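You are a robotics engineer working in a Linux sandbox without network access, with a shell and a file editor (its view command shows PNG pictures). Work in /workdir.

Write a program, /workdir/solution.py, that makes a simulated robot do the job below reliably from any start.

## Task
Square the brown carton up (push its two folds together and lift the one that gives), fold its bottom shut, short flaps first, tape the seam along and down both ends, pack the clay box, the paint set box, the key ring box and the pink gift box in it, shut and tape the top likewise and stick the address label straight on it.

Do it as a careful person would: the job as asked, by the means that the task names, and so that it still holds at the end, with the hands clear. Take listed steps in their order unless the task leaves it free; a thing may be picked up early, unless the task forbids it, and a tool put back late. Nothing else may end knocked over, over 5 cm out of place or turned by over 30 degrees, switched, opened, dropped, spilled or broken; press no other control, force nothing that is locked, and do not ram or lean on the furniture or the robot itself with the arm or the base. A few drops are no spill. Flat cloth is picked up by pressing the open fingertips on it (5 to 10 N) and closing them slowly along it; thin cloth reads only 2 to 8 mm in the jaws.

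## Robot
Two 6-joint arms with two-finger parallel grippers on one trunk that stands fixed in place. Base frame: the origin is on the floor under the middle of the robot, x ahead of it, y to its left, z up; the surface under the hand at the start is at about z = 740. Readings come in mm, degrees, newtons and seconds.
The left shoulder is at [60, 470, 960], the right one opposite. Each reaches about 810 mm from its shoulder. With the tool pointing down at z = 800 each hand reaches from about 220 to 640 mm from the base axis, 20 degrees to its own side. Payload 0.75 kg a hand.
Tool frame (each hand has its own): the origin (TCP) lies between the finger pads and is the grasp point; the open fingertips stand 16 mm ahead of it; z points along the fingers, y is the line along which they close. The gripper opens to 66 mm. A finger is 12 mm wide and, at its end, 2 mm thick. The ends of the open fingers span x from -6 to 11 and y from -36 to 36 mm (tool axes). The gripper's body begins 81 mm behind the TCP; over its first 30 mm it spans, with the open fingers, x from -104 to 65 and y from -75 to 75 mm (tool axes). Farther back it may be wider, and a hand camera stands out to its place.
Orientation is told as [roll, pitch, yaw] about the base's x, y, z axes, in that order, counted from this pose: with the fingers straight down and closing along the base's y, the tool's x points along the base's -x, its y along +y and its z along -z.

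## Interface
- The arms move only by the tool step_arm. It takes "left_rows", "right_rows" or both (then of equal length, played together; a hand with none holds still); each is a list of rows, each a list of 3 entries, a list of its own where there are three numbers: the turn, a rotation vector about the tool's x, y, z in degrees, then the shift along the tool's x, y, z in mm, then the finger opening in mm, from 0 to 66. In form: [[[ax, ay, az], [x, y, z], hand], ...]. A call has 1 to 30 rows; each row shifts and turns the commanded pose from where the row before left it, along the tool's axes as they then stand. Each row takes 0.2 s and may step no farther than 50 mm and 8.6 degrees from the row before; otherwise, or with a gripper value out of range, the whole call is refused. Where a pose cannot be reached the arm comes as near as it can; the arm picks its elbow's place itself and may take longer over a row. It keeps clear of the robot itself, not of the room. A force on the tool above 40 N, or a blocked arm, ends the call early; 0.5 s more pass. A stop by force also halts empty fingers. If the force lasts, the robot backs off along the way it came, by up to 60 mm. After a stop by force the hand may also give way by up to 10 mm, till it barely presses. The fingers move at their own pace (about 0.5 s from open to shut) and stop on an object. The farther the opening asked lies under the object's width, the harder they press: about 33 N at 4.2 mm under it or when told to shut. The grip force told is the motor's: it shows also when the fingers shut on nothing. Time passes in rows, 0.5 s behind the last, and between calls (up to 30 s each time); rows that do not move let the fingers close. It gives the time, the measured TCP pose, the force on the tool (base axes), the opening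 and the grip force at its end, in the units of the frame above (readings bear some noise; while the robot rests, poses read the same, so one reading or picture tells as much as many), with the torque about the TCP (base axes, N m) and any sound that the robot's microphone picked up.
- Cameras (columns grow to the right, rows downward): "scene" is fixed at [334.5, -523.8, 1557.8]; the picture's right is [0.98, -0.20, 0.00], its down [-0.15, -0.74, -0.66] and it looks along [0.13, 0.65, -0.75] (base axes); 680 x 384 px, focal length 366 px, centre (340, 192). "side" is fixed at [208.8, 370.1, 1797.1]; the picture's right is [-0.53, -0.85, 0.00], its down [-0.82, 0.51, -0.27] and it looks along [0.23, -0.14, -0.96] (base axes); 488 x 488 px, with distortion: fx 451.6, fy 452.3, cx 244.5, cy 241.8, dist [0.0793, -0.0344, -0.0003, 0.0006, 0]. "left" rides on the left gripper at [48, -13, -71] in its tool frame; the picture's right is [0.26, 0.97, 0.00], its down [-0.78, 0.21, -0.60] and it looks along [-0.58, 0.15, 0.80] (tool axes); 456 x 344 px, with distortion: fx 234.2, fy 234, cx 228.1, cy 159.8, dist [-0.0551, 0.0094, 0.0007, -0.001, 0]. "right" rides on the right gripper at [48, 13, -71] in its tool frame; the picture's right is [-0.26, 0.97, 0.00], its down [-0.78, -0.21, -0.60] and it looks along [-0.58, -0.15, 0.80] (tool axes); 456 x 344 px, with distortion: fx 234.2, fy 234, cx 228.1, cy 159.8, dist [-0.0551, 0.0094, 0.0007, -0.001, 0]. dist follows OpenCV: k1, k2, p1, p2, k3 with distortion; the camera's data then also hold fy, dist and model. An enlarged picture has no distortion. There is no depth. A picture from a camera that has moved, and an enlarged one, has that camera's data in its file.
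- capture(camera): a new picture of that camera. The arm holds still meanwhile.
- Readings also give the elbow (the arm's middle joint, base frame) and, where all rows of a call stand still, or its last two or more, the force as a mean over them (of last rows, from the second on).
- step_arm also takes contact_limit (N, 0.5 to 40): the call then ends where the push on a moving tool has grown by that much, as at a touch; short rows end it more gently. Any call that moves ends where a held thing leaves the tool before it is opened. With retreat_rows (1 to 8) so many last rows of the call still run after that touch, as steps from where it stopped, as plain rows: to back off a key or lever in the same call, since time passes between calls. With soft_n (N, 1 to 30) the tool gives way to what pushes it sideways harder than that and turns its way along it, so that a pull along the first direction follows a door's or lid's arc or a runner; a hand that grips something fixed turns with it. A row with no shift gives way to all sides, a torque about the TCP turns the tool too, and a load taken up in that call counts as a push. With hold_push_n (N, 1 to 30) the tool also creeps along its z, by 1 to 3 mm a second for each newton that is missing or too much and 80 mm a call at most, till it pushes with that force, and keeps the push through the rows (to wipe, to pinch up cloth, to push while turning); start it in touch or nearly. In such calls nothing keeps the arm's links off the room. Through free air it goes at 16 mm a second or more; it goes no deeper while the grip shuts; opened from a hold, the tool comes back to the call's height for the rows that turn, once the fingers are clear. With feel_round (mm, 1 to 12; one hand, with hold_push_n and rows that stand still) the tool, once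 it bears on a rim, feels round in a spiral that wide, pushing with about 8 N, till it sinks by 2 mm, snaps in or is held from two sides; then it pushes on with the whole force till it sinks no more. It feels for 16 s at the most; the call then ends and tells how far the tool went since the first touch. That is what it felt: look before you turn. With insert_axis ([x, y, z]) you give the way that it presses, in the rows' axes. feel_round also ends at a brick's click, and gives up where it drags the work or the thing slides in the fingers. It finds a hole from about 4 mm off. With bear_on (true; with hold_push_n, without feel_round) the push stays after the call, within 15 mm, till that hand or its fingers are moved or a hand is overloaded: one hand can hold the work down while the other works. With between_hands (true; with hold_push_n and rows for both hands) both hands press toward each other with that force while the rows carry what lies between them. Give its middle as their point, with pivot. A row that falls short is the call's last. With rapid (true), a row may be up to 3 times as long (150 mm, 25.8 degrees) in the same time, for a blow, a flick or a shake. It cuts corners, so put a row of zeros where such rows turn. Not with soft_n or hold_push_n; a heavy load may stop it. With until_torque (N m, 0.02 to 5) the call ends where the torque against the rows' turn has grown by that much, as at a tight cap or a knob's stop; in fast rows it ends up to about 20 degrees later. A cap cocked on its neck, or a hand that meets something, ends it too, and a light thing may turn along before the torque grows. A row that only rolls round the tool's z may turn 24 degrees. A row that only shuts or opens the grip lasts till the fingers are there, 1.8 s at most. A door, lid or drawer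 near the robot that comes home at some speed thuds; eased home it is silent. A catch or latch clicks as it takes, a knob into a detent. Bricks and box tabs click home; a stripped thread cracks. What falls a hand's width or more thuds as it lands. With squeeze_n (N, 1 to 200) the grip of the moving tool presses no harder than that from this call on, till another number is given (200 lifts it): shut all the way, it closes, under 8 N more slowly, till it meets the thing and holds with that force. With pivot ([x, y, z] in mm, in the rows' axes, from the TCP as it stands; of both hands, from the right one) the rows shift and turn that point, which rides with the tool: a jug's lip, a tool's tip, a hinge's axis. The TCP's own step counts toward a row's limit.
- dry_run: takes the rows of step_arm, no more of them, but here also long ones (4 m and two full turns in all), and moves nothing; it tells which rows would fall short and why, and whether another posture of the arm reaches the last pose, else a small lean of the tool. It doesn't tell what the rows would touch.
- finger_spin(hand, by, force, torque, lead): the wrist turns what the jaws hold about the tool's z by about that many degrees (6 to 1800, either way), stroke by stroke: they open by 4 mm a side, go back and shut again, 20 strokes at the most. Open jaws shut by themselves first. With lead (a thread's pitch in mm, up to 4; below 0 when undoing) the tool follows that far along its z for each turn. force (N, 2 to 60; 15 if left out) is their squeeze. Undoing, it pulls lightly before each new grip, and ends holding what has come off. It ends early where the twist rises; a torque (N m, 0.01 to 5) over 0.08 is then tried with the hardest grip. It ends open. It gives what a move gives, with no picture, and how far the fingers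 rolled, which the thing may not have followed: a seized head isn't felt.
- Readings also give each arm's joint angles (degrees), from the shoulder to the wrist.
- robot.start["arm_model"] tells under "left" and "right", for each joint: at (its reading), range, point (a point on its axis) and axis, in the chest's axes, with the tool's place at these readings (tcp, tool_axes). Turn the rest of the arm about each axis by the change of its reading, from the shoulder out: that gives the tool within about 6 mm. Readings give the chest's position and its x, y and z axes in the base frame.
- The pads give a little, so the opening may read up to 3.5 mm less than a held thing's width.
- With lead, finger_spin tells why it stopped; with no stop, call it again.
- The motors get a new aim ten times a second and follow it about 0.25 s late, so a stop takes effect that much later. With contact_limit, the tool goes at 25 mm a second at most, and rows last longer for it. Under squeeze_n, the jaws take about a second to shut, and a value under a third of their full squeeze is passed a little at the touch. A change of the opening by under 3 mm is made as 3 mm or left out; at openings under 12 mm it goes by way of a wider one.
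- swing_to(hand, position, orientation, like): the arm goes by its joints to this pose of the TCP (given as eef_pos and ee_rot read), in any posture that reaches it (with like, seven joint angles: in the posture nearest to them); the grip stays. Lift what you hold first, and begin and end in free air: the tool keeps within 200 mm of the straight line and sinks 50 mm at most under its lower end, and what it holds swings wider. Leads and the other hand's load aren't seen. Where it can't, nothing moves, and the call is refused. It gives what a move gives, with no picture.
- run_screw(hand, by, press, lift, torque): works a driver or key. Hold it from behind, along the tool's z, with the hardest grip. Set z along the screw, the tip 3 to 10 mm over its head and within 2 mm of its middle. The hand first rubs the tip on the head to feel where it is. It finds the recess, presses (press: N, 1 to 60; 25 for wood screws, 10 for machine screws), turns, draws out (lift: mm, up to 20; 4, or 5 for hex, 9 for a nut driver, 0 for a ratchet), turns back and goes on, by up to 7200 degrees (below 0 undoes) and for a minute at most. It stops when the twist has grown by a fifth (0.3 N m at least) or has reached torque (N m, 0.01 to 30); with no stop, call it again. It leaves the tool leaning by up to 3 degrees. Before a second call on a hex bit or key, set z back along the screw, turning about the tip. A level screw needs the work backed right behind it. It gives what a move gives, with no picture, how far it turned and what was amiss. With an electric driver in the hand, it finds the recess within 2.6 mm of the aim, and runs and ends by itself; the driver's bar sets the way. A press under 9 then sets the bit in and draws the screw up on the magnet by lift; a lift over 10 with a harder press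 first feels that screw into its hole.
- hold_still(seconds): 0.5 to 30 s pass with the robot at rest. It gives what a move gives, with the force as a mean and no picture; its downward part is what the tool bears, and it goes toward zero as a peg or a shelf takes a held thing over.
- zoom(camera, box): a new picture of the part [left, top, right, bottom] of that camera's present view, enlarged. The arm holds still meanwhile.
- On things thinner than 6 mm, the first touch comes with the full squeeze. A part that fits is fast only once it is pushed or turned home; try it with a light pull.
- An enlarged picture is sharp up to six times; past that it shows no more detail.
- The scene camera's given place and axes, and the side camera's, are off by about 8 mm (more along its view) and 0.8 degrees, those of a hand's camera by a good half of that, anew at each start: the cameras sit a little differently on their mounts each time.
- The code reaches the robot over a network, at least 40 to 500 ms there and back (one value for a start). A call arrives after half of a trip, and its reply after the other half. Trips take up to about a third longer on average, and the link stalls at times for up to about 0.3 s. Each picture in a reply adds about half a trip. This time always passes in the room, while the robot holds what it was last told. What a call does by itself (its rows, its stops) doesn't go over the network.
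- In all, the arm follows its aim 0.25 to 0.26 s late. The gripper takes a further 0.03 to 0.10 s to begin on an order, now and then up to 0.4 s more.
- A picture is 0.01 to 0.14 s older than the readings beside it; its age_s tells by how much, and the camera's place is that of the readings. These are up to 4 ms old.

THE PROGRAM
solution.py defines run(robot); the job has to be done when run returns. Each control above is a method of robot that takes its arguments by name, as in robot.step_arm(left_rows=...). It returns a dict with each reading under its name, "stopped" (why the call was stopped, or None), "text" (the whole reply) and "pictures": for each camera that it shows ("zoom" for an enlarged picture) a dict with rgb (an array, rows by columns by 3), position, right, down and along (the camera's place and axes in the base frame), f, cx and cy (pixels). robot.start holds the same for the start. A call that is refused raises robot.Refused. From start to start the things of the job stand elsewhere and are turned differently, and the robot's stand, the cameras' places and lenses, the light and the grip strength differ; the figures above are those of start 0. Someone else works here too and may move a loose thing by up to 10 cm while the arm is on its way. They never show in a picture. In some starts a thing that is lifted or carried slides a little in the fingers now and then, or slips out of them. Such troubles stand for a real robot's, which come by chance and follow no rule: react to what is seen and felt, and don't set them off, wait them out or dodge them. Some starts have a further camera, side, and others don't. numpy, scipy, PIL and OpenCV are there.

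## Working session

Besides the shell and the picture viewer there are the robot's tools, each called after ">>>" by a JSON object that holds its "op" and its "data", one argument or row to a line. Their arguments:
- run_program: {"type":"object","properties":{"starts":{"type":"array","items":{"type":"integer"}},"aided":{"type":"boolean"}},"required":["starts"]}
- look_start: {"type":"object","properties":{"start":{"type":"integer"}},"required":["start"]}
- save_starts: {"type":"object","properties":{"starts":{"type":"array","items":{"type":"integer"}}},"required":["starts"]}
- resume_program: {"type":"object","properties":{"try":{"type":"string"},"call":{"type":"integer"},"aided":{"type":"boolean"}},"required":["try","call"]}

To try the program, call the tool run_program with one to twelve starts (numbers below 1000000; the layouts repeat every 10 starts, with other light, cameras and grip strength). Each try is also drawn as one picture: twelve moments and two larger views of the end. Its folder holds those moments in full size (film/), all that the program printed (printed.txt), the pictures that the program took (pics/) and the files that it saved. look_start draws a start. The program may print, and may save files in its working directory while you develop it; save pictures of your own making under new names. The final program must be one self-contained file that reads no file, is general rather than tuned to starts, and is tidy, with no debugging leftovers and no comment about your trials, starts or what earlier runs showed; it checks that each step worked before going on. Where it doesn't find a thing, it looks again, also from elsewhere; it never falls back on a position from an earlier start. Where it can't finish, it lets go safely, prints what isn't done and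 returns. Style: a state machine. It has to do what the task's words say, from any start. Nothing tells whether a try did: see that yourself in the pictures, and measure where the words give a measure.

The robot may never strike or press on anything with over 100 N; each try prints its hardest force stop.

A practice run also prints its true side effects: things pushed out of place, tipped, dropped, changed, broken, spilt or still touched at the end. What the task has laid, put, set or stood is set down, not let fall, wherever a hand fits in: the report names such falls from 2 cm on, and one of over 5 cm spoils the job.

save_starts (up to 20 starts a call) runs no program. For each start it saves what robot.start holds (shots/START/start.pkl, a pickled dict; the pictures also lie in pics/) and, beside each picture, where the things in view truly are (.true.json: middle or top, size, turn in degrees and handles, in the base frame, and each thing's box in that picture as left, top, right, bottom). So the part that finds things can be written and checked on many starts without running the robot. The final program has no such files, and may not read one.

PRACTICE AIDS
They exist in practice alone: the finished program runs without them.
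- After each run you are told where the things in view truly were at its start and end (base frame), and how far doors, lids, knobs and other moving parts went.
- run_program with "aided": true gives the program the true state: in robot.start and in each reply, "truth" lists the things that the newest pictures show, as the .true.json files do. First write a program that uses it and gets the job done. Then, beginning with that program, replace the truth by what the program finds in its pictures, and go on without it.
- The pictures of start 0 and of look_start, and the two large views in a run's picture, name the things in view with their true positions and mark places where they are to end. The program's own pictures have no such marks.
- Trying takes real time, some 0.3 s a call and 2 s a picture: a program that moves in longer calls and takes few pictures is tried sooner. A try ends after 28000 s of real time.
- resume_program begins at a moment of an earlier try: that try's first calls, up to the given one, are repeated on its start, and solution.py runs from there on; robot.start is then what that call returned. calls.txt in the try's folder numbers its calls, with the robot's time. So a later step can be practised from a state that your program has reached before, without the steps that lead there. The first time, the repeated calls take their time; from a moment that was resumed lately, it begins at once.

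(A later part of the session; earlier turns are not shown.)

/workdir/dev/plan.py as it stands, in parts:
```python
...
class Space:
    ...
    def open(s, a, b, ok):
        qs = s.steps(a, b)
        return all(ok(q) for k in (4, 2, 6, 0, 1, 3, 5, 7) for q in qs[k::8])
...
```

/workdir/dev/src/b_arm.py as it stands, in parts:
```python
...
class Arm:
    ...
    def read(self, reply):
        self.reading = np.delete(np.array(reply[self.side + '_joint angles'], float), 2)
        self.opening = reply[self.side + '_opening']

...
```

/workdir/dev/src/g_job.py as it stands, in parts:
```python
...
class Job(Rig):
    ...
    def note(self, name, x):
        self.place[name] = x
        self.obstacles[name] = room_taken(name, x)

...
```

```bash
cd /workdir/dev; sed -n 420,829p src/g_job.py
```

```text
            if misses < dark.sum():
                self.expect(Carton(carton.stance, *carton.point(0, line[1], 0)[:2],
                                   carton.heading - heading((1, line[0])), *carton.numbers[3:]))
        return view

    def gun_path(self, place, grasp, lift):
        """The way to rear the gun up, from the heading nearest to its own with which the wrist can take it."""
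        for yaw in np.arange(place[2], place[2] - 25, -1):
            path = propping((*place[:2], yaw), self.home, grasp, lift)
            if all(self.right.postures(pose, 1, 4) for pose in path):
                return path
        raise Unreachable('the hand cannot turn to the tape gun')

    def fetch_gun(self):
        """Take the gun by its handle, rear it up and bend the wrist for taping."""
        self.find(GUN, RIGHT, self.place[GUN], 130)
        path = self.gun_path(self.place[GUN], PICK, 1)
        pick = path[0].having(jaw=44)
        check(clearance(pick, [self.obstacles[LABEL]]) > -2, 'the tape gun lies too near the label feeder')
        self.go(RIGHT, pick.shifted(Z * 70))
        self.move(RIGHT, pick, step=8)
        self.settle(RIGHT)
        self.grip(RIGHT, 0)
        check(18 < self.right.opening < 25, 'the handle is not between the fingers')
        del self.obstacles[GUN]
        self.right.load = (.4, NIP)
        self.move(RIGHT, *path[1:], step=12)
        self.hold_gun(Grasp())
        self.shift(RIGHT, Z * 60, step=12)
        self.play({RIGHT: joint_path(self.right, [self.right.posture, GUN_UP, GATES[1]], 0, 30, 5)})
        self.swing(RIGHT, GATES[-1])
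        return self.tape_first_end

    def carry_gun(self, *stop):
        q = self.right.solve(taping(self.carton, self.grasp, *stop), GATES[-1])
        self.play({RIGHT: joint_path(self.right, [self.right.posture, q], 0, 30, 5)})

    def press_wall(self, end, first, last):
        """Press the tape on to an end wall in a zigzag of spots, from the first height and lean to the last."""
        inward, s, sag, rips = -self.carton.t * end, 124, 0, np.zeros(8, bool)
        spots = np.column_stack([np.linspace(first, last, 6), np.tile((5, -5), 3) + end + 1])
        between = (spots[3:5] + spots[4:]) / 2

        def press(*stops, step=3):
            self.roll(*[((s + off) * end, height + sag, lean * end, inward * push, 0, aside) for off, push in stops],
                      step=step, turn=2)
            rips[i] |= self.heard('rip')
            self.hold_gun(self.grasp._replace(give=-end * np.interp(self.right.opening - self.snug, *GIVING)))

        i, height, lean, aside = 0, *first, 0
        press((19, 0), step=8)
        for i, (height, lean, aside) in enumerate([*spots, *between]):
            if i >= len(spots) and rips[3:].any():
                break
            press((6, 0), (1, 2))
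            for _ in range(5):
                sag = np.clip(sag - .6 * (self.roller_height() - height), -10, 12)
                press((0, WALL_PUSH))
                lacking = WALL_PUSH - self.right.pressing(inward)
                s = np.clip(s - 1.5 * lacking, 116, 132)
                if lacking < .5 and abs(self.roller_height() - height) < 4:
                    break
            self.shift(RIGHT, -inward * 6)
        self.shift(RIGHT, Z * 4 - inward * 8)
        self.hold_gun(self.grasp._replace(give=0))
        check(rips.any() or self.carton.stance in self.taped, 'no tape came off on an end wall')

    def rear_gun(self):
        """Bring the gun upright from the first end. If the arm stalls so far out, it must at least come nearer."""
        elbow = self.right.q[2]
        try:
            self.roll((-140, 14, -50, ZERO, -6), step=3)
            self.roll((-135, 32, -25, ZERO, -10), (-110, 34, 0, ZERO, -10))
        except Stopped:
            check(self.right.q[2] > elbow + .5, 'the arm cannot lift the tape gun')
            return False
        return True

    def tape_first_end(self):
        """Start the tape low on the right end wall, and take it up over the edge."""
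        self.carry_gun(-160, 40, -20)
        self.snug = self.right.opening
        self.see_grasp(self.see_seam(), under_way=False)
        self.press_wall(-1, (-47, 54), (-13, 62))
        while not self.rear_gun():
            self.move(LEFT, seam_holder(self.carton, 0, 2, 24), step=3)
        return self.tape_seam

    def tape_seam(self):
        """Roll along the seam. The left hand makes way once the tape holds the flaps, and comes back behind the gun."""
        self.see_grasp(self.see_seam())
        carton = self.carton
        self.roll((-97, 22, 0), (-97, 9, 0, -Z * 8), step=3)
        height = self.roller_height()
        self.roll((-97, height, 0, -Z * 12), (-14, height, 0, -Z * 12), step=5)
        self.shift(LEFT, ZERO, Z * 30, carton.t * 85)
        self.see_grasp(self.see_seam(-12))
        carton = self.carton
        self.shift(LEFT, Z * 30 + carton.w * 170 - carton.t * 85)
        self.roll((0, height, 0, -Z * 12), (110, height, 27, -Z * 12), step=5)
        self.roll(*[(105, height, 48 - 2 * push, -Z * push) for push in np.arange(9.5, 4, -.7)])
        self.go(LEFT, top_holder(carton, 35).shifted(carton.w * 40))
        self.move(LEFT, top_holder(carton, 8))
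        self.move(LEFT, top_holder(carton, 2, 24), step=5)
        self.roll((104, 30, 45), (140, 30, 60))
        return self.tape_last_end

    def tape_last_end(self):
        """Take the tape down the left end wall, and draw the gun away so that it cuts."""
        self.press_wall(1, (-13, 72), (-47, 62))
        self.roll((144, 0, 54), (190, 45, 42, ZERO, -5), step=8)
        self.shift(LEFT, ZERO, Z * 50)
        self.park(LEFT)
        self.roll((150, 50, 10, ZERO, -8), step=20, turn=4)
        self.taped.add(self.carton.stance)
        return self.return_gun

    def return_gun(self):
        """Lay the gun back where it was found."""
        arm, home = self.right, self.home
        self.hold_gun(self.grasp._replace(give=0))
        path = self.gun_path(home, self.grasp, 2)[::-1]
        self.play({RIGHT: joint_path(arm, [arm.posture, GATES[-1]], 0, 30, 5)})
        self.swing(RIGHT, GATES[1])
        above = arm.solve(path[0].shifted(Z * 60), GUN_UP)
        self.play({RIGHT: joint_path(arm, [arm.posture, GUN_UP, above], 0, 30, 5)})
        self.move(RIGHT, path[0], step=10)
        arm.load, arm.held, arm.spot = (.4, NIP), EMPTY, TIP
        self.move(RIGHT, *path[1:], step=12)
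        arm.load, self.grasp = NO_LOAD, None
        self.note(GUN, home)
        self.grip(RIGHT, 50)
        self.shift(RIGHT, Z * 80)
        return self.inspect_tape

    def tape_gaps(self):
        """How many spots along the seam and down the ends are no warmer in colour than the card beside them."""
        carton = self.see_carton(self.carton.folded(100, 45, 100, 45))
        views = self.close_ups(carton.point(0, 0, carton.top), 400)
        for side, end in zip(SIDES, (1, -1)):
            bearing = heading(carton.t * end - carton.w * .6)
            views += self.look(side, carton.point(85 * end, 0, carton.top - 10), bearing, 45, 270)
        spots = [(carton.point(s, 0, carton.top), Z) for s in np.linspace(-100, 100, 12)]
        spots += [(carton.point(113.5 * end, 0, carton.top - down), carton.t * end)
                  for end in (1, -1) for down in (14, 31, 48)]
        gaps = 0
        for spot, out in spots:
            across = spot + np.outer((-12, -7, 7, 12, -48, -40, 40, 48), carton.w)
            warm = [view.sample(warmth, view.project(across)) for view in views if unit(view.pose.p - spot) @ out > .25]
            excess = [w[:4].mean() - np.median(w[4:]) for w in warm if np.isfinite(w).all()]
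            gaps += bool(excess) and max(excess) < .05
        return gaps

    def inspect_tape(self):
        """See that the gun is back and that the tape is whole."""
        self.find(GUN, RIGHT, self.home, 130)
        check(not self.tape_gaps(), 'the tape has gaps')
        self.done.add(BOTTOM if self.carton.stance == UPTURNED else TOP)
        return self.flip if self.carton.stance == UPTURNED else self.fetch_label

    # ---- packing

    def flip(self):
        """Turn the carton over between the hands, in the air."""
        carton = self.see_carton()
        place = Carton(UPTURNED, max(392, self.front + 55), 32, carton.heading)
        low = TABLE + 77

        def check_hold():
            left, right = (arm.pose.p - arm.aim.p for arm in (self.left, self.right))
            check((right - left) @ carton.w < 13, 'the carton is not between the hands')

        self.take_between_hands(842, 0)
        self.move_both(flippers(carton, 870, 0, 20), flippers(place, 938, 0, 0), step=10, turn=3)
        check_hold()
        self.expect(Carton(UPRIGHT, *place.numbers[:3]))
        self.move_both(*[flippers(place, 938, turn, 0) for turn in (45, 90, 135, 180)], turn=5)
        check_hold()
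        self.move_both(flippers(place, 890, 180, 15), flippers(place, low + 13, 180, 27), step=10, turn=3)
        self.move_both(flippers(place, low, 180, 27), step=3)
        self.release_between_hands(low)
        return self.spread

    def spread(self):
        """Bend the long flaps outward, to make room for the hand."""
        if self.carton.stance == UPTURNED:
            return self.flip
        carton = self.see_carton(self.carton.folded(0, -55, 0, -55))
        if max(carton.flaps[1], carton.flaps[3]) < -40:
            return self.take_box
        for side, pose in zip(SIDES, spreaders(carton, 9, 105)):
            self.go(side, pose)
        self.move_both(spreaders(carton, 16, 60), step=12)
        self.move_both(*[spreaders(carton, angle, 52, np.clip(1 - angle / 4, 0, 7)) for angle in range(5, -121, -5)])
        self.move_both(*[spreaders(carton, angle) for angle in range(-110, -30, 10)])
        self.move_both([arm.aim.shifted(Z * 60) for arm in self.arm.values()])
        self.expect(carton.folded(0, -55, 0, -55))
        return self.spread

    def box_grip(self, name):
        """The pose from which to take a box across its width, with the most room for the fingers."""
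        (x, y, yaw, _), (length, width, height) = self.place[name], SIZES[name]
        on_board = self.obstacles[BOARD].distance(vec(x, y, TABLE + 4)) < 0
        top = vec(x, y, TABLE + 9 * on_board + max(24, height - 3))
        others = [self.obstacles[other] for other in self.obstacles if other not in (name, BOARD)]
        homeward = unit((SHOULDER[LEFT] + Y * 100 - top) * (1, 1, 0))
        ways = [rot(Z, yaw + turn) @ X for turn in range(0, 360, 90 if length == width else 180)]
        poses = [Pose(top, axes_zx(leaning(way, 12), way), min(66, width + 16)) for way in ways]
        poses = [pose for pose in poses if self.left.postures(pose.shifted(Z * 60), 1, 6)]
        check(poses, f'the {name} is out of reach')
        return max(poses, key=lambda pose: min(clearance(pose, others), 3) + pose.R[:, 0] @ homeward)

    def take_box(self):
        """Pick up the next box, after a last look from close by in case it has been moved."""
        if not self.unpacked:
            self.done.add(PACKED)
            return self.true_up
        name = self.unpacked[0]
        self.park(RIGHT)
        self.find(name, LEFT, self.place[name], 130)
        pick = self.box_grip(name)
        self.go(LEFT, pick.shifted(Z * 70).having(jaw=66))
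        self.move(LEFT, pick.shifted(Z * 37), step=10)
        kind, found = KINDS[name], self.place[name]
        now = fit([self.picture(LEFT)], kind.at, found, (4, 4, 2, 1), kind.colour, (9, 5, 3, 3), step=3)
        if now.share < .4 or norm((now.x - found)[:2]) > 7:
            self.shift(LEFT, Z * 70)
            return self.take_box
        self.move(LEFT, pick.shifted((now.x - found)[:3] * (1, 1, 0)), step=6)
        self.settle(LEFT)
        self.grip(LEFT, 0)
        check(abs(self.left.opening - SIZES[name][1] + 1) < 5, f'the {name} is not between the fingers')
        self.left.held = np.array([(x, 0, 18, 34) for x in (-30, 0, 30)], float)
        del self.obstacles[name]
        self.shift(LEFT, Z * 60, step=10)
        return self.put_box

    def put_box(self):
        """The long boxes go on the carton's floor, the small ones on those; all keep clear of the short flaps."""
        name, carton = self.unpacked[0], self.carton
        (_, width, height), (aside, floor, tilt) = SIZES[name], SLOTS[name]
        put = Pose(carton.point(0, aside - .3 * tilt, TABLE + floor + height + 3 + .4 * abs(tilt)),
                   rot(carton.t, -tilt) @ axes_zx(leaning(carton.t, 12), carton.t), 0)
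        self.go(LEFT, put.shifted(Z * (985 - put.p[2])))
        self.move(LEFT, put.shifted(Z * 32))
        try:
            self.move(LEFT, put, step=5)
        except Stopped:
            check(self.left.pose.p[2] < put.p[2] + 26, f'the {name} does not go down')
        self.left.held = EMPTY
        self.grip(LEFT, width + 8)
        self.shift(LEFT, Z * 30 - carton.w * tilt / 2, Z * (930 - put.p[2]), step=12)
        return self.inspect_box

    def inspect_box(self):
        """A box is packed once its colour shows inside the carton; until then it is fetched from where it lies."""
        name, carton = self.unpacked[0], self.see_carton(sides=(LEFT,))
        inside = carton.point(*np.mgrid[-98:99:4, -62:63:4].reshape(2, -1, 1), TABLE + 60)
        for bearing, slope in ((125, 62), (150, 80)):
            for view in self.look(LEFT, carton.point(0, 0, carton.top + 26), bearing, slope, 390):
                areas = {box: 16 * (view.sample(KINDS[box].colour, view.project(inside)) > .5).sum() for box in BOXES}
                if areas[name] - self.colours_inside[name] > .4 * np.prod(SIZES[name][:2]):
                    self.colours_inside = areas
                    self.unpacked.remove(name)
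                    self.obstacles.pop(name, None)
                    return self.take_box
        return self.take_box

    # ---- the label

    def fetch_label(self):
        """Pinch the end of the label that stands out of the feeder, and peel it off."""
        carton = self.see_carton()
        self.find(LABEL, RIGHT, self.place[LABEL], 130)
        x, y, yaw, _ = self.place[LABEL]
        way = rot(Z, yaw) @ X
        pinch = label_holder(vec(x, y, KINDS[LABEL].height + 4) - way * 57, yaw, 30, 26)
        self.go(RIGHT, pinch.shifted(Z * 40 - way * 45), -1)
        self.move(RIGHT, pinch.shifted(Z * 10 - way * 30), step=10)
        self.settle(RIGHT)
        self.move(RIGHT, pinch, step=5)
        self.settle(RIGHT)
        self.grip(RIGHT, 0)
        self.shift(RIGHT, Z * 12 - way * 5, Z * 23 - way * 7, step=4)
        self.shift(RIGHT, Z * 25 - way * 18, Z * 50, step=6)
        return self.see_label

    def label_hand(self, s, height, jaw=0):
        """The right hand's pose with the label's held edge at this place over the carton."""
        carton, (shift, twist) = self.carton, self.label_error
        edge = carton.point(s, LABEL_ASIDE, carton.top + height)
        return label_holder(edge - shift, carton.heading - 180 - twist, 24, jaw)

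    def see_label(self):
        """Measure how the label hangs from the fingers."""
        carton, self.label_error = self.carton, (ZERO, 0)
        self.move(RIGHT, self.label_hand(36, 110), self.label_hand(36, 95))
        self.settle(RIGHT)
        middle = carton.point(0, LABEL_ASIDE, carton.top + 60)
        views = self.look(LEFT, middle, 70, 60, 330) + self.close_ups(middle, 300)
        wanted = vec(*carton.point(36, LABEL_ASIDE, 0)[:2], carton.heading - 180, carton.top + 95, 15)
        starts = [wanted + np.eye(5)[2] * turn for turn in range(-24, 25, 8)]
        start = search(views, hanging_label, starts, white, 24, 4)
        result = fit(views, hanging_label, start, (8, 8, 8, 4, 6), white, step=5)
        check(result.share > .4, 'the label is not in the hand')
        self.label_error = (result.x - wanted)[[0, 1, 3]], (result.x - wanted)[2]
        self.move(RIGHT, self.label_hand(36, 72), step=6)
        self.settle(RIGHT)
        return self.lay_label

    def lay_label(self):
        """Set the label's free edge on the carton, and lay the rest down after it."""
        stops = (38, 58), (44, 42), (50, 28), (53, 14), *[(54, 14, 14)] * 3
        self.move(RIGHT, *[self.label_hand(*stop) for stop in stops], step=5)
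        out = -unit(self.right.aim.R[:, 2] * (1, 1, 0))
        self.shift(RIGHT, out * 22 + Z * 6, out * 10 + Z * 20, step=6)
        return self.press_label

    def press_label(self):
        """Dab the label down from end to end; a stroke would drag the carton along."""
        carton = self.carton
        R = axes_zy(leaning(rot(Z, 30) @ carton.t, 32), Z)

        def hand(s, height, push=0):
            return placed(carton.point(s, LABEL_ASIDE, carton.top + height), R, 0, -Z * push)

        if self.right.posture[4] > 0:
            self.go(RIGHT, hand(55, 70), -1)
        dabs = [hand(s, *stop) for s in np.linspace(46, -52, 7) for stop in ((9,), (1, 5), (1, 5), (9,))]
        way = [hand(55, 30), *dabs, hand(-30, 90)]
        for first in range(0, len(way), 10):
            self.move(RIGHT, *way[first:first + 10], step=17, turn=7)
        views = [self.picture(LEFT)] + self.close_ups(carton.point(0, 0, carton.top), 300)
        wanted = vec(*carton.point(-3, LABEL_ASIDE, 0)[:2], carton.heading, carton.top)
        result = fit(views, KINDS[LABEL].at, wanted, (8, 8, 8, 2), white, step=5)
        if result.share > .5 and abs(result.x[2] - carton.heading) < 6:
            self.done.add(LABELLED)

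    # ---- after a mishap

    def withdraw(self, side):
        """Open a hand that carries nothing, and draw it back until it has room."""
        arm = self.arm[side]
        self.grip(side, min(66, arm.opening + 20))
        for way in [Z * 10] + [Z * 8 - arm.aim.R[:, 2] * 30] * 4 + [Z * 30] * 4:
            if self.space(side, arm.jaw).room(arm.posture)[0] > 15:
                return
            if arm.postures(arm.aim.shifted(way), np.sign(arm.posture[4])):
                self.shift(side, way, step=8)

    def recover(self):
        """Get the hands clear, and go back to a state that begins with a look."""
        for side, name in ((RIGHT, GUN), (LEFT, self.unpacked and self.unpacked[0])):
            arm = self.arm[side]
            if arm.has_dropped:
                self.note(name, vec(*arm.pose.p[:2], *self.place[name][2:]))
                arm.load, arm.held, arm.spot, self.grasp = NO_LOAD, EMPTY, TIP, None
        if len(self.left.held):
            self.shift(LEFT, Z * max(0, 985 - self.left.aim.p[2]), step=10)
            return self.put_box
        if self.grasp:
            if self.right.posture[4] < 0:
                s = (self.right.point(self.right.spot) - self.carton.centre) @ self.carton.t
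                if s < -115:
                    self.rear_gun()
                self.shift(RIGHT, self.carton.t * 15 * (s > 110), Z * max(0, 45 - self.roller_height()), step=5)
            self.withdraw(LEFT)
            self.park(LEFT)
            return self.return_gun
        for side in (RIGHT, LEFT):
            self.withdraw(side)
        self.park(*SIDES)
        return self.resumption

    def let_go(self):
        """Set down what is still held, and leave the hands clear."""
        for side, arm in self.arm.items():
            with suppress(Trouble):
                if len(arm.held):
                    self.shift(side, Z * (TABLE + 20 - arm.aim.p[2]), step=5, contact_limit=12)
            with suppress(Trouble):
                self.withdraw(side)

    def run(self):
        """Go from state to state. After a mishap, recover and go back; give up on a step that keeps failing."""
        back_to = {self.square: self.slide, self.stand_up: self.true_up, self.crease: self.true_up,
                   self.flip: self.spread, self.take_box: self.inspect_box, self.put_box: self.inspect_box,
                   self.see_label: self.fetch_label, self.lay_label: self.press_label}
        back_to.update(dict.fromkeys((self.realign, self.fetch_gun, self.tape_first_end, self.tape_seam,
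                                      self.tape_last_end, self.return_gun, self.inspect_tape), self.shut))
        visits, failures = Counter(), Counter()
        while self.state:
            state, step = self.state, (self.state, len(self.done), len(self.unpacked))
            visits[step] += 1
            self.tries = failures[step]
            if self.tries > 4 or visits[step] > 14:
                self.let_go()
                break
            try:
                self.state = state()
            except Trouble as trouble:
                print(f'{state.__name__}: {trouble}')
                failures[step] += 1
                if state != self.recover:
                    self.resumption = back_to.get(state, state)
                self.state = self.recover
        undone = [goal for goal in GOALS if goal not in self.done]
        print('Not done: ' + '; '.join(undone) if undone else 'All done.')
```

```bash
cd /workdir/dev; cat /tmp/prof.py; echo ------; cat /tmp/verify.py; ls /workdir; ls /workdir/tries 2>/dev/null | tail -30
```

```text
exec(open('/workdir/dev/off.py').read())
import re
strips=[]
downs=np.arange(4,70,1.)
for d in sorted(glob.glob('/workdir/runs/1[12][016]_start*')):
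    if not os.path.exists(d+'/views.pkl'): continue
    R=[r for r in records(d) if r['state']=='inspect_tape']
    L=open(d+'/log.txt').read().split('\n')
    gl=[i for i,l in enumerate(L) if ' gaps ' in l and 'FAILED' not in l]
    for gi in gl:
        n=int(L[gi].split()[0])
        ln=[l for l in L[:gi] if re.match(r'\d+ +fit \d+ \[',l)][-1]
        x=[float(a) for a in re.search(r'\[([^\]]*)\]',ln).group(1).split()]
        stance=UPRIGHT if any('STATE flip' in l for l in L[:gi]) else UPTURNED
        if stance!=UPRIGHT: continue
        c=Carton(stance,*x); V=[plain(r) for r in R if n-4<=r['n']<=n and r['camera'] in SIDES][-2:]
        out=[]
        for v,end in zip(V,(1,-1)):
            P=c.point(113.5*end,vec(-12,-7,7,12,-48,-40,40,48)[None,:,None],c.top-downs[:,None,None])
            w=v.sample(warmth,v.project(P)); ex=w[:,:4].mean(1)-np.median(w[:,4:],1)
            m=(downs>=30)&(downs<=56); k=np.nanargmin(np.where(m,ex,9))
            out.append('min %.3f @%d med %.3f ratio %.2f'%(ex[k],downs[k],np.nanmedian(ex[m]),ex[k]/np.nanmedian(ex[m])))
        print(d[14:].ljust(13),L[gi].split()[-1],' | '.join(out))
------
import sys,glob,cv2,numpy as np,json,os
run=sys.argv[1]; starts=sys.argv[2].split(',')
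def crop(f,pt,size,out=250,down=None):
    j=json.load(open(f[:-3]+'json')); im=cv2.imread(f)
    R=np.array([j['right'],j['down'],j['along']]); p=np.array(j['position'])
    K=np.array([[j['f'],0,j['cx']],[0,j.get('fy',j['f']),j['cy']],[0,0,1]])
    z=np.array(pt)-p; d=np.linalg.norm(z); z/=d
    dn=np.array([0,0,-1.]) if down is None else np.array(down,float)
    x=np.cross(dn,z); x/=np.linalg.norm(x); y=np.cross(z,x)
    K2=np.array([[out*d/size,0,out/2],[0,out*d/size,out/2],[0,0,1]])
    m=cv2.initUndistortRectifyMap(K,np.array(j.get('dist',[0]*5),float),np.array([x,y,z])@R.T,K2,(out,out),cv2.CV_32FC1)
    im=cv2.remap(im,*m,cv2.INTER_CUBIC); g=150/max(40,np.percentile(im,75)); im=(im*min(2,max(1,g))).clip(0,255).astype(np.uint8)
    cv2.putText(im,os.path.basename(f)[:-4],(3,out-5),0,.4,(0,255,255),1); return im
rows=[]
for st in starts:
    d=f'/workdir/runs/{run}_start{st}'
    F=sorted(glob.glob(d+'/pics/*.png'),key=lambda f:int(os.path.basename(f).split('_')[0]))
    k=[os.path.basename(f).split('_')[1][0] for f in F]; s=''.join(k)
    J=[json.load(open(f[:-3]+'json')) for f in F]
    def aim(i,z):
        p=np.array(J[i]['position']); a=np.array(J[i]['along']); a=a*np.cos(.227)-np.array(J[i]['down'])*np.sin(.227); return p+a*(z-p[2])/a[2], (z-p[2])/a[2]
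    # end views: a left then a right picture after zooms, both about 270 mm from the carton's top
    ends={0:None,1:None}
    for i in range(20,len(F)-1):
        if s[i-1:i+2]=='zlr':
            for e,z in ((0,910),(1,835)):
                if all(abs(J[n]['position'][2]-z-191)<30 for n in (i,i+1)): ends[e]=i
    ims=[]
    for e,z in ((0,910),(1,835)):
        i=ends[e]
        for n in (i,i+1):
            pt=aim(n,z)[0]; p=np.array(J[n]['position']); h=(pt-p)*(1,1,0); h/=np.linalg.norm(h)
            ims.append(crop(F[n],pt+h*25,300))
    # last packing view: the last lone left picture before the top is taped
    lone=[i for i in range(ends[0],ends[1]) if s[i-2:i+2] in('lzll','zzll') and abs(J[i]['position'][2]-1215)<30]
    i=lone[-1]; ims.append(crop(F[i],aim(i,871)[0]-(0,0,60),330))
    i=len(s)-1-s[::-1].index('l'); ims.append(crop(F[i],(415,-33+35*(int(st)%10==5),845),290,down=(.63,.78,0)))
    cv2.putText(ims[0],st,(5,22),0,.7,(0,255,255),2); rows.append(np.hstack(ims))
cv2.imwrite('/workdir/pics/m.png',np.vstack(rows))
dev
pics
runs
shots
solution.py
start0
```

```bash
cd /workdir/dev; cat mk.sh; echo; wc -l wrap.py wrap2.py; cat wrap2.py | head -120; ls ../runs | tail -40 | tr '\n' ' '
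```

```text
#!/bin/bash
cd /workdir/dev; cat src/*.py "$@" > ../solution.py

   43 wrap.py
  125 wrap2.py
  168 total

# ---- development driver ----
def _cart(c): return np.round(c.numbers, 1)
def _truth(*names):
    out = []
    for t in _D['seen']:
        n = t['name']
        if n == 'brown carton': out.append(f"C{t['centre']} y{t['yaw']} t{t['tilt']}")
        elif n.startswith('brown carton') and t.get('now'): out.append(''.join(w[0] for w in n.replace('back', 'Back').split()[2:])+'=%d' % t['now'])
        elif any(k in n for k in names) and 'centre' in t: out.append(f"{n[:9]}{t['centre']} y{t.get('yaw')} t{t.get('tilt')}")
    return ' '.join(out)
_fit = fit
def fit(views, model, x, *a, **k):
    r = _fit(views, model, x, *a, **k); log('   fit', len(views), r.x[:8], 'doubt', r.doubt[:4], 'share %.2f' % r.share, r.count); return r
_see = Job.see_carton
def _dev_see(s, *a, **k):
    try: return _see(s, *a, **k)
    finally: log('   truth', _truth())
Job.see_carton = _dev_see
_note = Job.note
def _dev_note(s, name, x):
    t = _D['truth'].get({GUN: 'red tape gun', BOARD: 'order ware board'}.get(name, name), {}); log('   note', name, x, t.get('centre'), t.get('yaw')); return _note(s, name, x)
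Job.note = _dev_note
_part = Job.part_walls
def _dev_part(s):
    try: _part(s)
    finally: log('   table_error', s.table_error)
Job.part_walls = _dev_part
_play = Arms.play
SLOW = {}
def _dev_play(s, paths, **k):
    n = SLOW.get(_D['state']); f = sys._getframe(1)
    if n and f.f_code.co_name != 'go_posture' and not k:
        count = max(map(len, paths.values()))
        for i in range(0, count, n):
            _dev_play1(s, {h: p[min(i, len(p)-1):i+n] for h, p in paths.items()})
            for cam in s.fixed: s.picture(cam) if cam == 'scene' else None
            log('      ', _truth()); s.close_ups(s.carton.block.centre+Z*80, 420)
    else: _dev_play1(s, paths, **k)
def _dev_play1(s, paths, **k):
    try: return _play(s, paths, **k)
    finally:
        f = sys._getframe(1); names = []
        while f and f.f_code.co_name not in (_D['state'], 'part_walls', 'press_wall', 'fold_long_flaps'): names.append(f.f_code.co_name); f = f.f_back
        if 'go_posture' not in names:
            log('  L%d' % (f.f_lineno if f else 0), *['%s e%s o%.1f F%s q%s' % (h[0], (s.arm[h].pose.p-s.arm[h].aim.p), s.arm[h].opening, np.round(s.reply[h+'_force']).astype(int), s.arm[h].q[[2, 4]].round().astype(int)) for h in paths])
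Arms.play = _dev_play

STATES = 'calibrate survey slide square stand_up true_up crease realign shut fetch_gun tape_first_end tape_seam tape_last_end return_gun inspect_tape flip spread take_box put_box inspect_box fetch_label see_label lay_label press_label recover'.split()
_gaps = Job.tape_gaps
def _dev_gaps(s):
    g = _gaps(s); log('   gaps', g); return g
Job.tape_gaps = _dev_gaps
def _save(job, state):
    d = {k: (('M', v.__name__) if isinstance(v, types.MethodType) else v) for k, v in job.__dict__.items() if k not in ('robot', 'reply', 'fixed')}
    pickle.dump((d, state, {k: v for k, v in _D.items() if k != 'pic'}), open('ck_%d_%s_%.1f.pkl' % (_D['n'], state, _D['t']), 'wb'))
def _begin(robot):
    if robot.start.get('time_s', 0) > 0:
        job = Job.__new__(Job); job.robot = robot; job.reply = robot.start; job.__dict__.update({k: v for k, v in Job(type('R', (), dict(start=pickle.load(open(glob.glob('/workdir/runs/*/start.pkl')[0], 'rb'))))).__dict__.items() if k not in ('robot', 'reply')})
        fs = [f for f in sorted(glob.glob('/workdir/runs/*/ck_*_*.pkl'), key=os.path.getmtime) if abs(float(f.split('_')[-1][:-4])-robot.start['time_s']) < 4]
        def _miss(f):
            try: a = pickle.load(open(f, 'rb'))[0]['arm']
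            except Exception: return 1e9
            return sum(np.abs(a[h].reading-np.delete(robot.start[h+'_joint angles'], 2)).sum() for h in SIDES)+abs(float(f.split('_')[-1][:-4])-robot.start['time_s'])*.3
        fs = sorted(fs, key=lambda f: -_miss(f))
        d, state, D = pickle.load(open(fs[-1], 'rb')); _D.update(D); log('resumed', fs[-1])
        job.__dict__.update({k: getattr(job, v[1]) if isinstance(v, tuple) and len(v) == 2 and isinstance(v[0], str) and v[0] == 'M' else v for k, v in d.items()})
        if 'fixed' not in d: job.fixed = {n: View(n, p) for n, p in pickle.load(open(_D['start'], 'rb'))['pictures'].items() if n not in SIDES}
        else: _D['start'] = sorted(glob.glob('/workdir/runs/*_' + os.path.dirname(fs[-1]).split('_')[-1] + '/start.pkl'))[-1]
        if 'packed' in d: job.unpacked = [b for b in BOXES if b not in d['packed']]
        job.state = getattr(job, {'pack': 'take_box'}.get(state, state)); return job
    job = Job(robot); pickle.dump(dict(robot.start), open('start.pkl', 'wb')); _D['start'] = os.path.abspath('start.pkl')
    return job
class _Halt(Exception): pass
def _hook(name):
    f = getattr(Job, name)
    def g(s):
        _D['state'] = name; log('STATE', name, 't', _D['t'], 'tries', s.tries)
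        if _D['n']: _save(s, name)
        if name == STOP or (name, s.carton and s.carton.stance) == STOP or _D.get('fails', 0) > MAXFAIL: raise _Halt
        try: return f(s)
        except Exception as e:
            log('FAILED', name, repr(e), traceback.format_exc().split('\n')[-8:] if not isinstance(e, Trouble) else ''); _D['fails'] = _D.get('fails', 0)+1
            raise
    g.__name__ = name; setattr(Job, name, g)
import re
for _n in STATES: _hook(_n)
MAXFAIL = 3
def run(robot):
    job = _begin(robot); _D['fails'] = 0
    try: job.run()
    except _Halt: pass
    except Exception as e: print('CRASH', repr(e)[:200]); log(traceback.format_exc())
    try:
        for cam in job.fixed: job.picture(cam); log('END', _truth('box', 'label', 'gun'))
        if job.carton: job.close_ups(job.carton.block.centre, 520)
    except Exception as e: log(repr(e))
    print('ended in', _D['state'])
STOP = None
def _true_grasp(s):
    t = _D['truth'].get('red tape gun')
    if not t or 'DRY' in os.environ: return None
    hand = s.right.pose; v = hand.R.T@(vec(*t['centre'])-vec(*t['handles'][0]))
    sl = math.degrees(math.atan2(v[0], v[2])); give = math.degrees(math.atan2(-v[1], math.hypot(v[0], v[2])))-10.25
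    G = Grasp(sl, 0, 0, give).gun.R; nip = G.T@(NIP-(hand.R.T@(vec(*t['centre'])-hand.p)-G@vec(48.5, 17, 0)))
    return vec(sl, nip[0], nip[2], give, nip[1])
_see_grasp = Job.see_grasp
def _dev_see_grasp(s, *a, **k):
    _see_grasp(s, *a, **k); s.picture(RIGHT); t = _true_grasp(s); log('   grasp', np.array(s.grasp), 'true', t, 'o', s.right.opening, 'grip', s.reply['right_grip_force'])
    if TRUE_GRASP and t is not None: s.hold_gun(Grasp(*t[:3]))
Job.see_grasp = _dev_see_grasp
TRUE_GRASP = TRUE_ROLLER = False
_roll = Job.roll
def _dev_roll(s, *a, **k):
    _roll(s, *a, **k); c = s.carton; r = s.right.point(s.right.spot)-c.centre
    rip = 'RIP'*s.heard('rip'); tr = ''; reply = s.reply
    if TRUE_ROLLER and 'DRY' not in os.environ and (norm(s.right.aim.push) > 3 or len(a) > 2):
        s.picture('scene'); t = _true_grasp(s); G = Grasp(*t[:4]); p = s.right.point(G.point(ROLLER)+G.gun.R@(-Y*t[4]))-c.centre
        T = _D['truth']; a_, b_ = (vec(*T['brown carton %s wall' % k]['centre'])-c.centre for k in ('left', 'right'))
        seam = np.interp(p@c.t, (b_@c.t, a_@c.t), (b_@c.w, a_@c.w)); seen = {t['name'] for t in _D['seen']}
114_start79 115_start71 116_start80 116_start81 116_start82 116_start83 116_start84 116_start85 116_start86 116_start87 116_start88 116_start89 117_start86 118_start85 119_start85 120_start85 121_start105 121_start108 121_start90 121_start91 121_start92 121_start93 121_start94 121_start95 121_start96 121_start97 121_start98 121_start99 122_start110 122_start111 122_start112 122_start113 122_start114 122_start115 122_start116 122_start117 122_start118 122_start119 122_start120 122_start99 
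```

```bash
cd /workdir/runs; grep -n "STATE" 121_start91/log.txt | tail -14; awk '/STATE tape_last_end/{n++} n==2' 121_start91/log.txt | head -70 | cut -c1-200
```

```text
308:375 STATE take_box t 717.0 tries 0
309:375 STATE true_up t 717.0 tries 0
312:381 STATE crease t 721.4 tries 0
317:387 STATE shut t 742.5 tries 0
329:408 STATE fetch_gun t 788.1 tries 0
338:419 STATE tape_first_end t 819.6 tries 0
388:448 STATE tape_seam t 867.3 tries 0
411:463 STATE tape_last_end t 906.2 tries 0
460:490 STATE return_gun t 947.8 tries 0
468:498 STATE inspect_tape t 972.4 tries 0
474:512 STATE fetch_label t 992.1 tries 0
488:532 STATE see_label t 1027.1 tries 0
495:541 STATE lay_label t 1037.6 tries 0
498:543 STATE press_label t 1043.8 tries 0
463 STATE tape_last_end t 906.2 tries 0
464   L1669 r e[0.4 1.  4.6] o21.7 F[  1 -12   0] q[ 81 -55]
464       roller s 143 w 1 z -9 aim [143. -13.  72.] push 0.0 F 0.1 give 0.0 dq [ 0.  -0.2 -0.7] o 21.7  
465   L1673 r e[ 3.4 -0.1 -4. ] o21.7 F[ -1  15 -13] q[ 83 -54]
465       roller s 122 w 7 z -16 aim [125. -13.  72.] push 2.0 F 1.4 give -0.0 dq [-0.3  0.5 -0.5] o 21.7  
466   NOTE heard: rip
466   L1676 r e[ 3.2 -1.2 -3.5] o21.7 F[ -3  17 -13] q[ 84 -55]
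466       roller s 120 w 7 z -13 aim [124.  -11.4  72. ] push 5.6 F 5.0 give -0.0 dq [-0.3  0.3 -0.2] o 21.7  RIP
467   L1676 r e[ 2.7 -0.8 -2.8] o21.7 F[ -3  15 -13] q[ 84 -55]
467       roller s 120 w 7 z -13 aim [123.  -11.3  72. ] push 5.6 F 5.2 give -0.0 dq [-0.2  0.3 -0.4] o 21.7  
468   L1681 r e[ 1.  -0.4  4.3] o21.7 F[  0 -13   0] q[ 82 -55]
469   L1673 r e[ 4.1 -0.3 -1.3] o21.7 F[ -1  13 -12] q[ 86 -55]
469       roller s 119 w -3 z -18 aim [123.4 -18.1  70. ] push 2.0 F 1.4 give -0.0 dq [-0.3  0.3 -0.9] o 21.7  
470   NOTE heard: rip
470   L1676 r e[ 3.8  0.1 -0.5] o21.7 F[ -4  16 -12] q[ 86 -56]
470       roller s 119 w -2 z -18 aim [122.4 -19.   70. ] push 5.6 F 5.0 give -0.0 dq [-0.3  0.3 -0.9] o 21.7  RIP
471   L1676 r e[2.5 0.6 0.4] o21.7 F[-4 14 -8] q[ 87 -56]
471       roller s 119 w -2 z -18 aim [121.4 -20.1  70. ] push 5.6 F 5.2 give -0.0 dq [-0.2  0.3 -0.8] o 21.7  
472   L1681 r e[-0.3  1.1  4.3] o21.7 F[  0 -12   0] q[ 85 -56]
473   L1673 r e[3.5 1.  0.2] o21.7 F[ -1  15 -12] q[ 85 -54]
473       roller s 119 w 9 z -26 aim [121.8 -26.9  68. ] push 2.0 F 1.4 give -0.0 dq [-0.3  0.2 -0.7] o 21.7  
474   L1676 r e[2.1 0.6 0.1] o21.7 F[ -4  16 -12] q[ 85 -54]
474       roller s 119 w 8 z -26 aim [120.8 -27.1  68. ] push 5.6 F 5.2 give -0.0 dq [-0.2  0.1 -0.4] o 21.7  
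475   L1681 r e[-0.2  1.1  2.9] o21.7 F[  0 -12   1] q[ 84 -54]
476   L1673 r e[ 2.8 -0.4 -2.3] o21.7 F[ -1  16 -12] q[ 88 -55]
476       roller s 118 w -3 z -35 aim [121.1 -33.9  66. ] push 2.0 F 1.5 give -0.0 dq [-0.2  0.3 -0.6] o 21.7  
477   L1676 r e[ 2.8 -0.2 -1.7] o21.9 F[ -3  17 -12] q[ 88 -55]
477       roller s 117 w -3 z -34 aim [120.1 -32.8  66. ] push 5.6 F 5.1 give -0.0 dq [-0.2  0.3 -0.3] o 21.9  
478   L1681 r e[ 2.1 -0.6  2.6] o21.9 F[  1 -10   0] q[ 88 -55]
479   L1673 r e[1.7 1.4 3.7] o21.9 F[ -2  13 -10] q[ 86 -54]
479       roller s 120 w 8 z -36 aim [120.4 -39.6  64. ] push 2.0 F 1.8 give -1.1 dq [-0.1 -0.1 -0.7] o 21.9  
480   L1676 r e[0.8 2.2 6.2] o21.9 F[-4  1  0] q[ 86 -54]
480       roller s 121 w 9 z -36 aim [119.4 -42.   64. ] push 5.6 F 5.7 give -1.1 dq [ 0.  -0.3 -1.1] o 21.9  
481   L1676 r e[0.7 2.2 7.1] o21.9 F[-5  0  1] q[ 86 -54]
481       roller s 120 w 9 z -37 aim [119.5 -44.4  64. ] push 5.6 F 5.6 give -1.1 dq [ 0.  -0.4 -1.3] o 21.9  
482   L1681 r e[2.2 0.3 5.8] o21.9 F[  1 -12   0] q[ 86 -54]
483   L1673 r e[ 1.3  1.2 -2.4] o21.9 F[ -1  14 -13] q[ 89 -55]
483       roller s 119 w -3 z -52 aim [120.6 -51.2  62. ] push 2.0 F 2.0 give -1.1 dq [-0.   0.6 -1.1] o 21.9  
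484   NOTE heard: snap, rip
484   L1676 r e[ 1.4  0.8 -1.4] o21.9 F[ -4  15 -13] q[ 90 -55]
484       roller s 119 w -3 z -49 aim [119.6 -48.1  62. ] push 5.6 F 5.6 give -1.1 dq [-0.   0.5 -0.5] o 21.9  RIP
485   L1681 r e[0.3 0.6 3.2] o21.9 F[ -1 -10  -1] q[ 89 -55]
486   L1682 r e[-0.6  0.7  4.3] o21.9 F[  0 -12  -1] q[ 87 -55]
487   NOTE heard: snap
487   L1726 r e[ 0.2  1.5 -2.9] o21.9 F[  1   4 -11] q[ 85 -49]
487       roller s 190 w -0 z 43 aim [190.  45.  42.] push 0.0 F 0.2 give 0.0 dq [ 0.1  0.5 -0.9] o 21.9  
488   L1727 l e[ 0.9  3.  -3.3] o0.0 F[ 1  0 -5] q[61 63]
490   L1729 r e[2.4 0.4 0.5] o21.9 F[ 3 14 -8] q[107 -41]
490       roller s 147 w 2 z 51 aim [150.  50.  10.] push 0.0 F 0.1 give 0.0 dq [-0.1  0.3 -0.9] o 21.9  
490 STATE return_gun t 947.8 tries 0
491   L1737 r e[ 1.  -3.2 -2.6] o21.7 F[ 6  1 -8] q[104 -15]
493   L1740 r e[0.1 0.1 1.4] o21.7 F[0 0 0] q[84 99]
494   L1741 r e[-1.  -0.2  3.8] o21.7 F[ 0 -1 -1] q[86 96]
496   L1743 r e[ 1.1 -0.1  1.5] o21.7 F[ 1 -1  3] q[126  26]
496    note tape gun [ 406.6 -418.8    0.5  766. ] [470.0, -73.0, 998.0] -44.0
497   L1746 r e[ 0.1 -0.4 -0.7] o49.8 F[ 2 -1  4] q[127  25]
498   L1747 r e[-0.8 -0.1 -0.2] o49.8 F[ 1  0 -8] q[124  41]
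498 STATE inspect_tape t 972.4 tries 0
500    fit 1 [ 403.7 -419.6   -0.9  767.6] doubt [0.6 0.2 0.2 1.6] share 0.98 116
500    note tape gun [ 403.7 -419.6   -0.9  767.6] [453.0, -406.0, 769.0] -1.0
506    fit 4 [421.7 -25.8 139.8  93.5 100.   90.  100.   82.2] doubt [0.2 0.2 0.2 0.2] share 0.85 350
506    truth C[373.0, -90.0, 792.0] y140.0 t90 ftf=90 rtf=102 Btf=90 ltf=101 rw=87 Bw=92 lw=87 fbf=90
512    gaps 0
512 STATE fetch_label t 992.1 tries 0
518    fit 4 [421.5 -26.1 139.7  93.6 100.  102.2 100.   79.5] doubt [0.2 0.3 0.2 0.2] share 0.89 391
518    truth C[373.0, -90.0, 792.0] y140.0 t90 ftf=90 rtf=102 Btf=90 ltf=101 rw=87 Bw=92 lw=87 fbf=90
520    fit 1 [ 469.9 -247.6    0.4  812.6] doubt [0.3 0.2 0.3 1. ] share 0.99 146
520    note address label [ 469.9 -247.6    0.4  812.6] [469.0, -250.0, 815.0] -90.0
524   L1876 r e[-1.3 -0.3 -2. ] o25.6 F[-3 -1  5] q[152 -58]
525   L1877 r e[0.3 0.6 1.7] o25.6 F[ -2   0 -10] q[151 -58]
```

```bash
cat > /tmp/dabs.py <<'E'
import re,sys,glob
for pat in sys.argv[2:]:
  for d in sorted(glob.glob('/workdir/runs/'+pat)):
    try: L=open(d+'/log.txt').read().split('\n')
    except: continue
    st=None; top=False; rows=[]; note={}
    for l in L:
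        m=re.match(r'(\d+) STATE (\w+)',l)
        if m:
            st=m[2]; top|=st=='flip'
            if st in('tape_first_end','tape_last_end'): rows.append([('T' if top else 'B')+st[5],[]])
        m=re.match(r'(\d+) +NOTE.*heard: (.*)',l)
        if m: note[m[1]]=m[2]
        m=re.match(r'(\d+) +roller s (-?\d+) w (-?\d+) z (-?\d+) .*push ([\d.]+) F (-?[\d.]+)',l)
        if m and st in('tape_first_end','tape_last_end'):
            n=note.get(m[1],''); snd='!'*('rip' in n)+'X'*('snap' in n)
            if float(m[5])>5 or snd:
                r=rows[-1][1]; e=[int(m[4]),int(m[3]),snd,int(m[1])]
                if r and r[-1][3]==e[3]-1 : e[2]=r[-1][2]+snd; 
                if r and r[-1][3]==e[3]-1 and not r[-1][2]: r[-1]=e
                elif r and r[-1][3]==e[3]-1: r[-1][3]=e[3]; r[-1][2]=e[2]
                else: r.append(e)
    for k,r in rows:
        if k in sys.argv[1].split(','): print(d[14:].replace('_start','/'),k,' '.join('%d,%d%s'%tuple(e[:3]) for e in r))
E
python3 /tmp/dabs.py Tl '116_*' '121_*'; python3 /tmp/dabs.py Tf '116_*' '121_*'
```

```text
116/80 Tl -12,7! -20,-3! -23,8 -34,-4 -39,7! -45,-4 42,-1X
116/81 Tl -13,8! -19,-4! -24,9 -33,-4 -37,7 -50,-4! 43,-1X
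116/82 Tl -11,8 -19,-3 -24,8! -34,-3 -38,10 -50,-3! 42,0X
116/83 Tl -12,8! -21,-3! -16,8!! -35,-3 -38,8 -48,-3! 40,0X
116/84 Tl -13,8! -18,-3! -18,7!! -36,-5 -36,9 -50,-4! 41,-2X
116/87 Tl -11,6! -22,-4! -19,7! -32,-3 -37,6 -52,-4! 42,-4X
116/88 Tl -11,9! -17,-1 -29,9! -37,-3 -36,10 -50,-2! 44,1X
116/89 Tl -12,6! -19,-2! -28,6 -34,-3 -37,9! -48,-1!X 45,0X
121/105 Tl -11,8! -18,-1 -30,6! -37,-4 -38,8 -51,-3! 41,0X
121/108 Tl -11,8! -11,-4!! -29,8 -34,-3 -39,7! -46,-3 42,-1X
121/90 Tl -12,7! -18,-4! -23,8 -34,-3 -39,6! -46,-3 40,-1X
121/91 Tl -13,7! -18,-2! -26,8 -34,-3 -37,9 -49,-3!X 43,0X
121/92 Tl -12,7! -19,-5 -25,6 -36,-5! -37,7 -49,-4!X 42,-3X
121/93 Tl -11,9! -19,-3 -28,6! -32,-3 -38,7 -43,-2! 42,-2X
121/94 Tl -11,9! -18,-2 -21,8 -35,-3 -39,8 -45,-4 -32,2! 43,0X
121/95 Tl -13,8! -19,-3! -25,8 -30,-3 -37,8 -50,-4! 41,-1X
121/96 Tl -15,8!! -10,-3!! -29,8 -33,-2 -37,10! -53,-3!X 43,-1X
121/97 Tl -10,6!X! -16,-5 -26,6! -35,-4 -41,6! -48,-4 42,-2X
121/98 Tl -12,8! -20,-3! -26,9 -35,-2 -38,9 -48,-2! 42,0X
116/80 Tf -47,5! -40,-6! -30,5 -28,-6 -18,5! -14,-6
116/81 Tf -46,5! -41,-6! -31,5 -30,-6 -17,6! -14,-6
116/82 Tf -50,5! -41,-6! -33,6 -30,-4 -17,6! -14,-5
116/83 Tf -47,5! -41,-6! -30,7 -29,-6 -16,5! -15,-6
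116/84 Tf -48,4! -42,-6! -31,5 -28,-6 -12,6! -19,-5!
116/85 Tf -47,5! -41,-6 -30,7! -30,-6 -14,7! -18,-5!
116/87 Tf -50,4! -41,-7 -30,5! -28,-6 -15,6! -19,-7!
116/88 Tf -46,4! -39,-5! -27,7! -30,-5 -16,6! -16,-5
116/89 Tf -49,4! -40,-5! -34,4 -27,-6 -19,4! -13,-7
121/105 Tf -49,5! -38,-6! -31,6 -30,-9 -15,3! -15,-7
121/108 Tf -47,5! -39,-6! -32,6 -30,-7 -17,7! -9,-6
121/90 Tf -47,4! -43,-6! -33,6 -29,-7 -16,3! -14,-6
121/91 Tf -50,4! -39,-6! -32,7 -29,-6 -16,6! -15,-5
121/92 Tf -47,4! -41,-6! -30,5 -29,-6 -16,7! -16,-6
121/93 Tf -47,6! -42,-6 -29,8! -27,-6 -12,7! -16,-6
121/94 Tf -47,3! -40,-6! -34,5 -30,-6 -18,5! -16,-6
121/95 Tf -49,5! -39,-5! -30,6 -29,-7 -16,5! -15,-6
121/96 Tf -50,4! -41,-6! -31,4 -30,-6 -19,4! -15,-6
121/97 Tf -48,4! -35,-6 -23,6! -30,-6 -17,5! -15,-7
121/98 Tf -47,5! -41,-6! -30,6 -30,-6 -17,6! -15,-5
```

```bash
cd /workdir/runs/122_start118; ls; sed -n 1,3p calls.txt | cut -c1-300; grep -n -i "rip\b\|snap" calls.txt | cut -c1-200 | tail -30; python3 /tmp/dabs.py Bl,Bf '121_*'
```

```text
calls.txt
film
film.png
pics
printed.txt
solution.py
1 0.9 s swing_to
2 1.9 s step_arm
3 2.8 s swing_to
121/105 Bf -48,6! -36,-5! -34,7 -30,-5 -17,5! -15,-5
121/105 Bl -12,8! -17,-4 -28,6! -36,-4 -39,7 -46,-3 -35,0 -43,3! 41,-2X
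121/108 Bf -45,4! -39,-5! -33,5 -27,-5 -19,5! -15,-6
121/108 Bl -12,9! -11,-3!! -27,7 -35,-2 -39,8! -46,-2 43,0X
121/90 Bf -48,4! -41,-5! -32,4 -28,-6 -16,5! -15,-6
121/90 Bl -14,7! -16,-3! -24,5 -34,-4 -37,7 -45,-3! 43,-1X
121/91 Bf -46,3! -41,-6! -30,6 -29,-5 -16,5! -14,-6
121/91 Bl -12,7! -21,-3! -25,8 -33,-3 -38,6! -48,-3 41,-1X
121/92 Bf -47,5! -42,-6! -30,6 -28,-6 -19,5! -14,-6
121/92 Bl -13,6! -19,-4 -25,7! -35,-4 -40,6! -47,-3 42,-2X
121/93 Bf -45,6! -43,-5 -33,4! -29,-5 -19,6! -13,-4
121/93 Bl -11,9! -13,-1 -22,9! -35,-2 -39,8 -45,-1! 41,-1X
121/94 Bf -49,4! -40,-6! -32,6 -27,-6 -17,6! -15,-5
121/94 Bl -11,6! -21,-4! -17,6!! -37,-5 -38,7 -49,-4 -33,3 -48,1! 44,-1X
121/95 Bf -49,4! -40,-5 -32,4! -28,-5 -14,5! -17,-6!
121/95 Bl -13,6 -19,-3! -26,7 -35,-3! -38,6 -51,-3 42,-2X
121/96 Bf -49,4! -40,-5 -31,6! -28,-6 -17,5! -14,-5
121/96 Bl -14,5!! -9,-5! -26,4! -35,-5 -40,5! -48,-5 43,-2X
121/97 Bf -45,7! -40,-5 -33,6! -27,-5 -15,6!! -16,-5!
121/97 Bl -13,7!X! -3,-2!! -9,10! -21,1 -24,11! -30,0! 40,0X
121/98 Bf -48,5! -41,-5! -30,5 -28,-6 -18,5! -14,-6
121/98 Bl -12,5! -18,-3! -25,6 -34,-4 -39,7! -49,-5 41,-3X
121/99 Bf -48,4! -40,-6! -30,5 -29,-6 -17,5! -15,-6
121/99 Bl -12,7! -21,-4! -28,6 -34,-5 -37,7! -48,-5 43,-1X
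```

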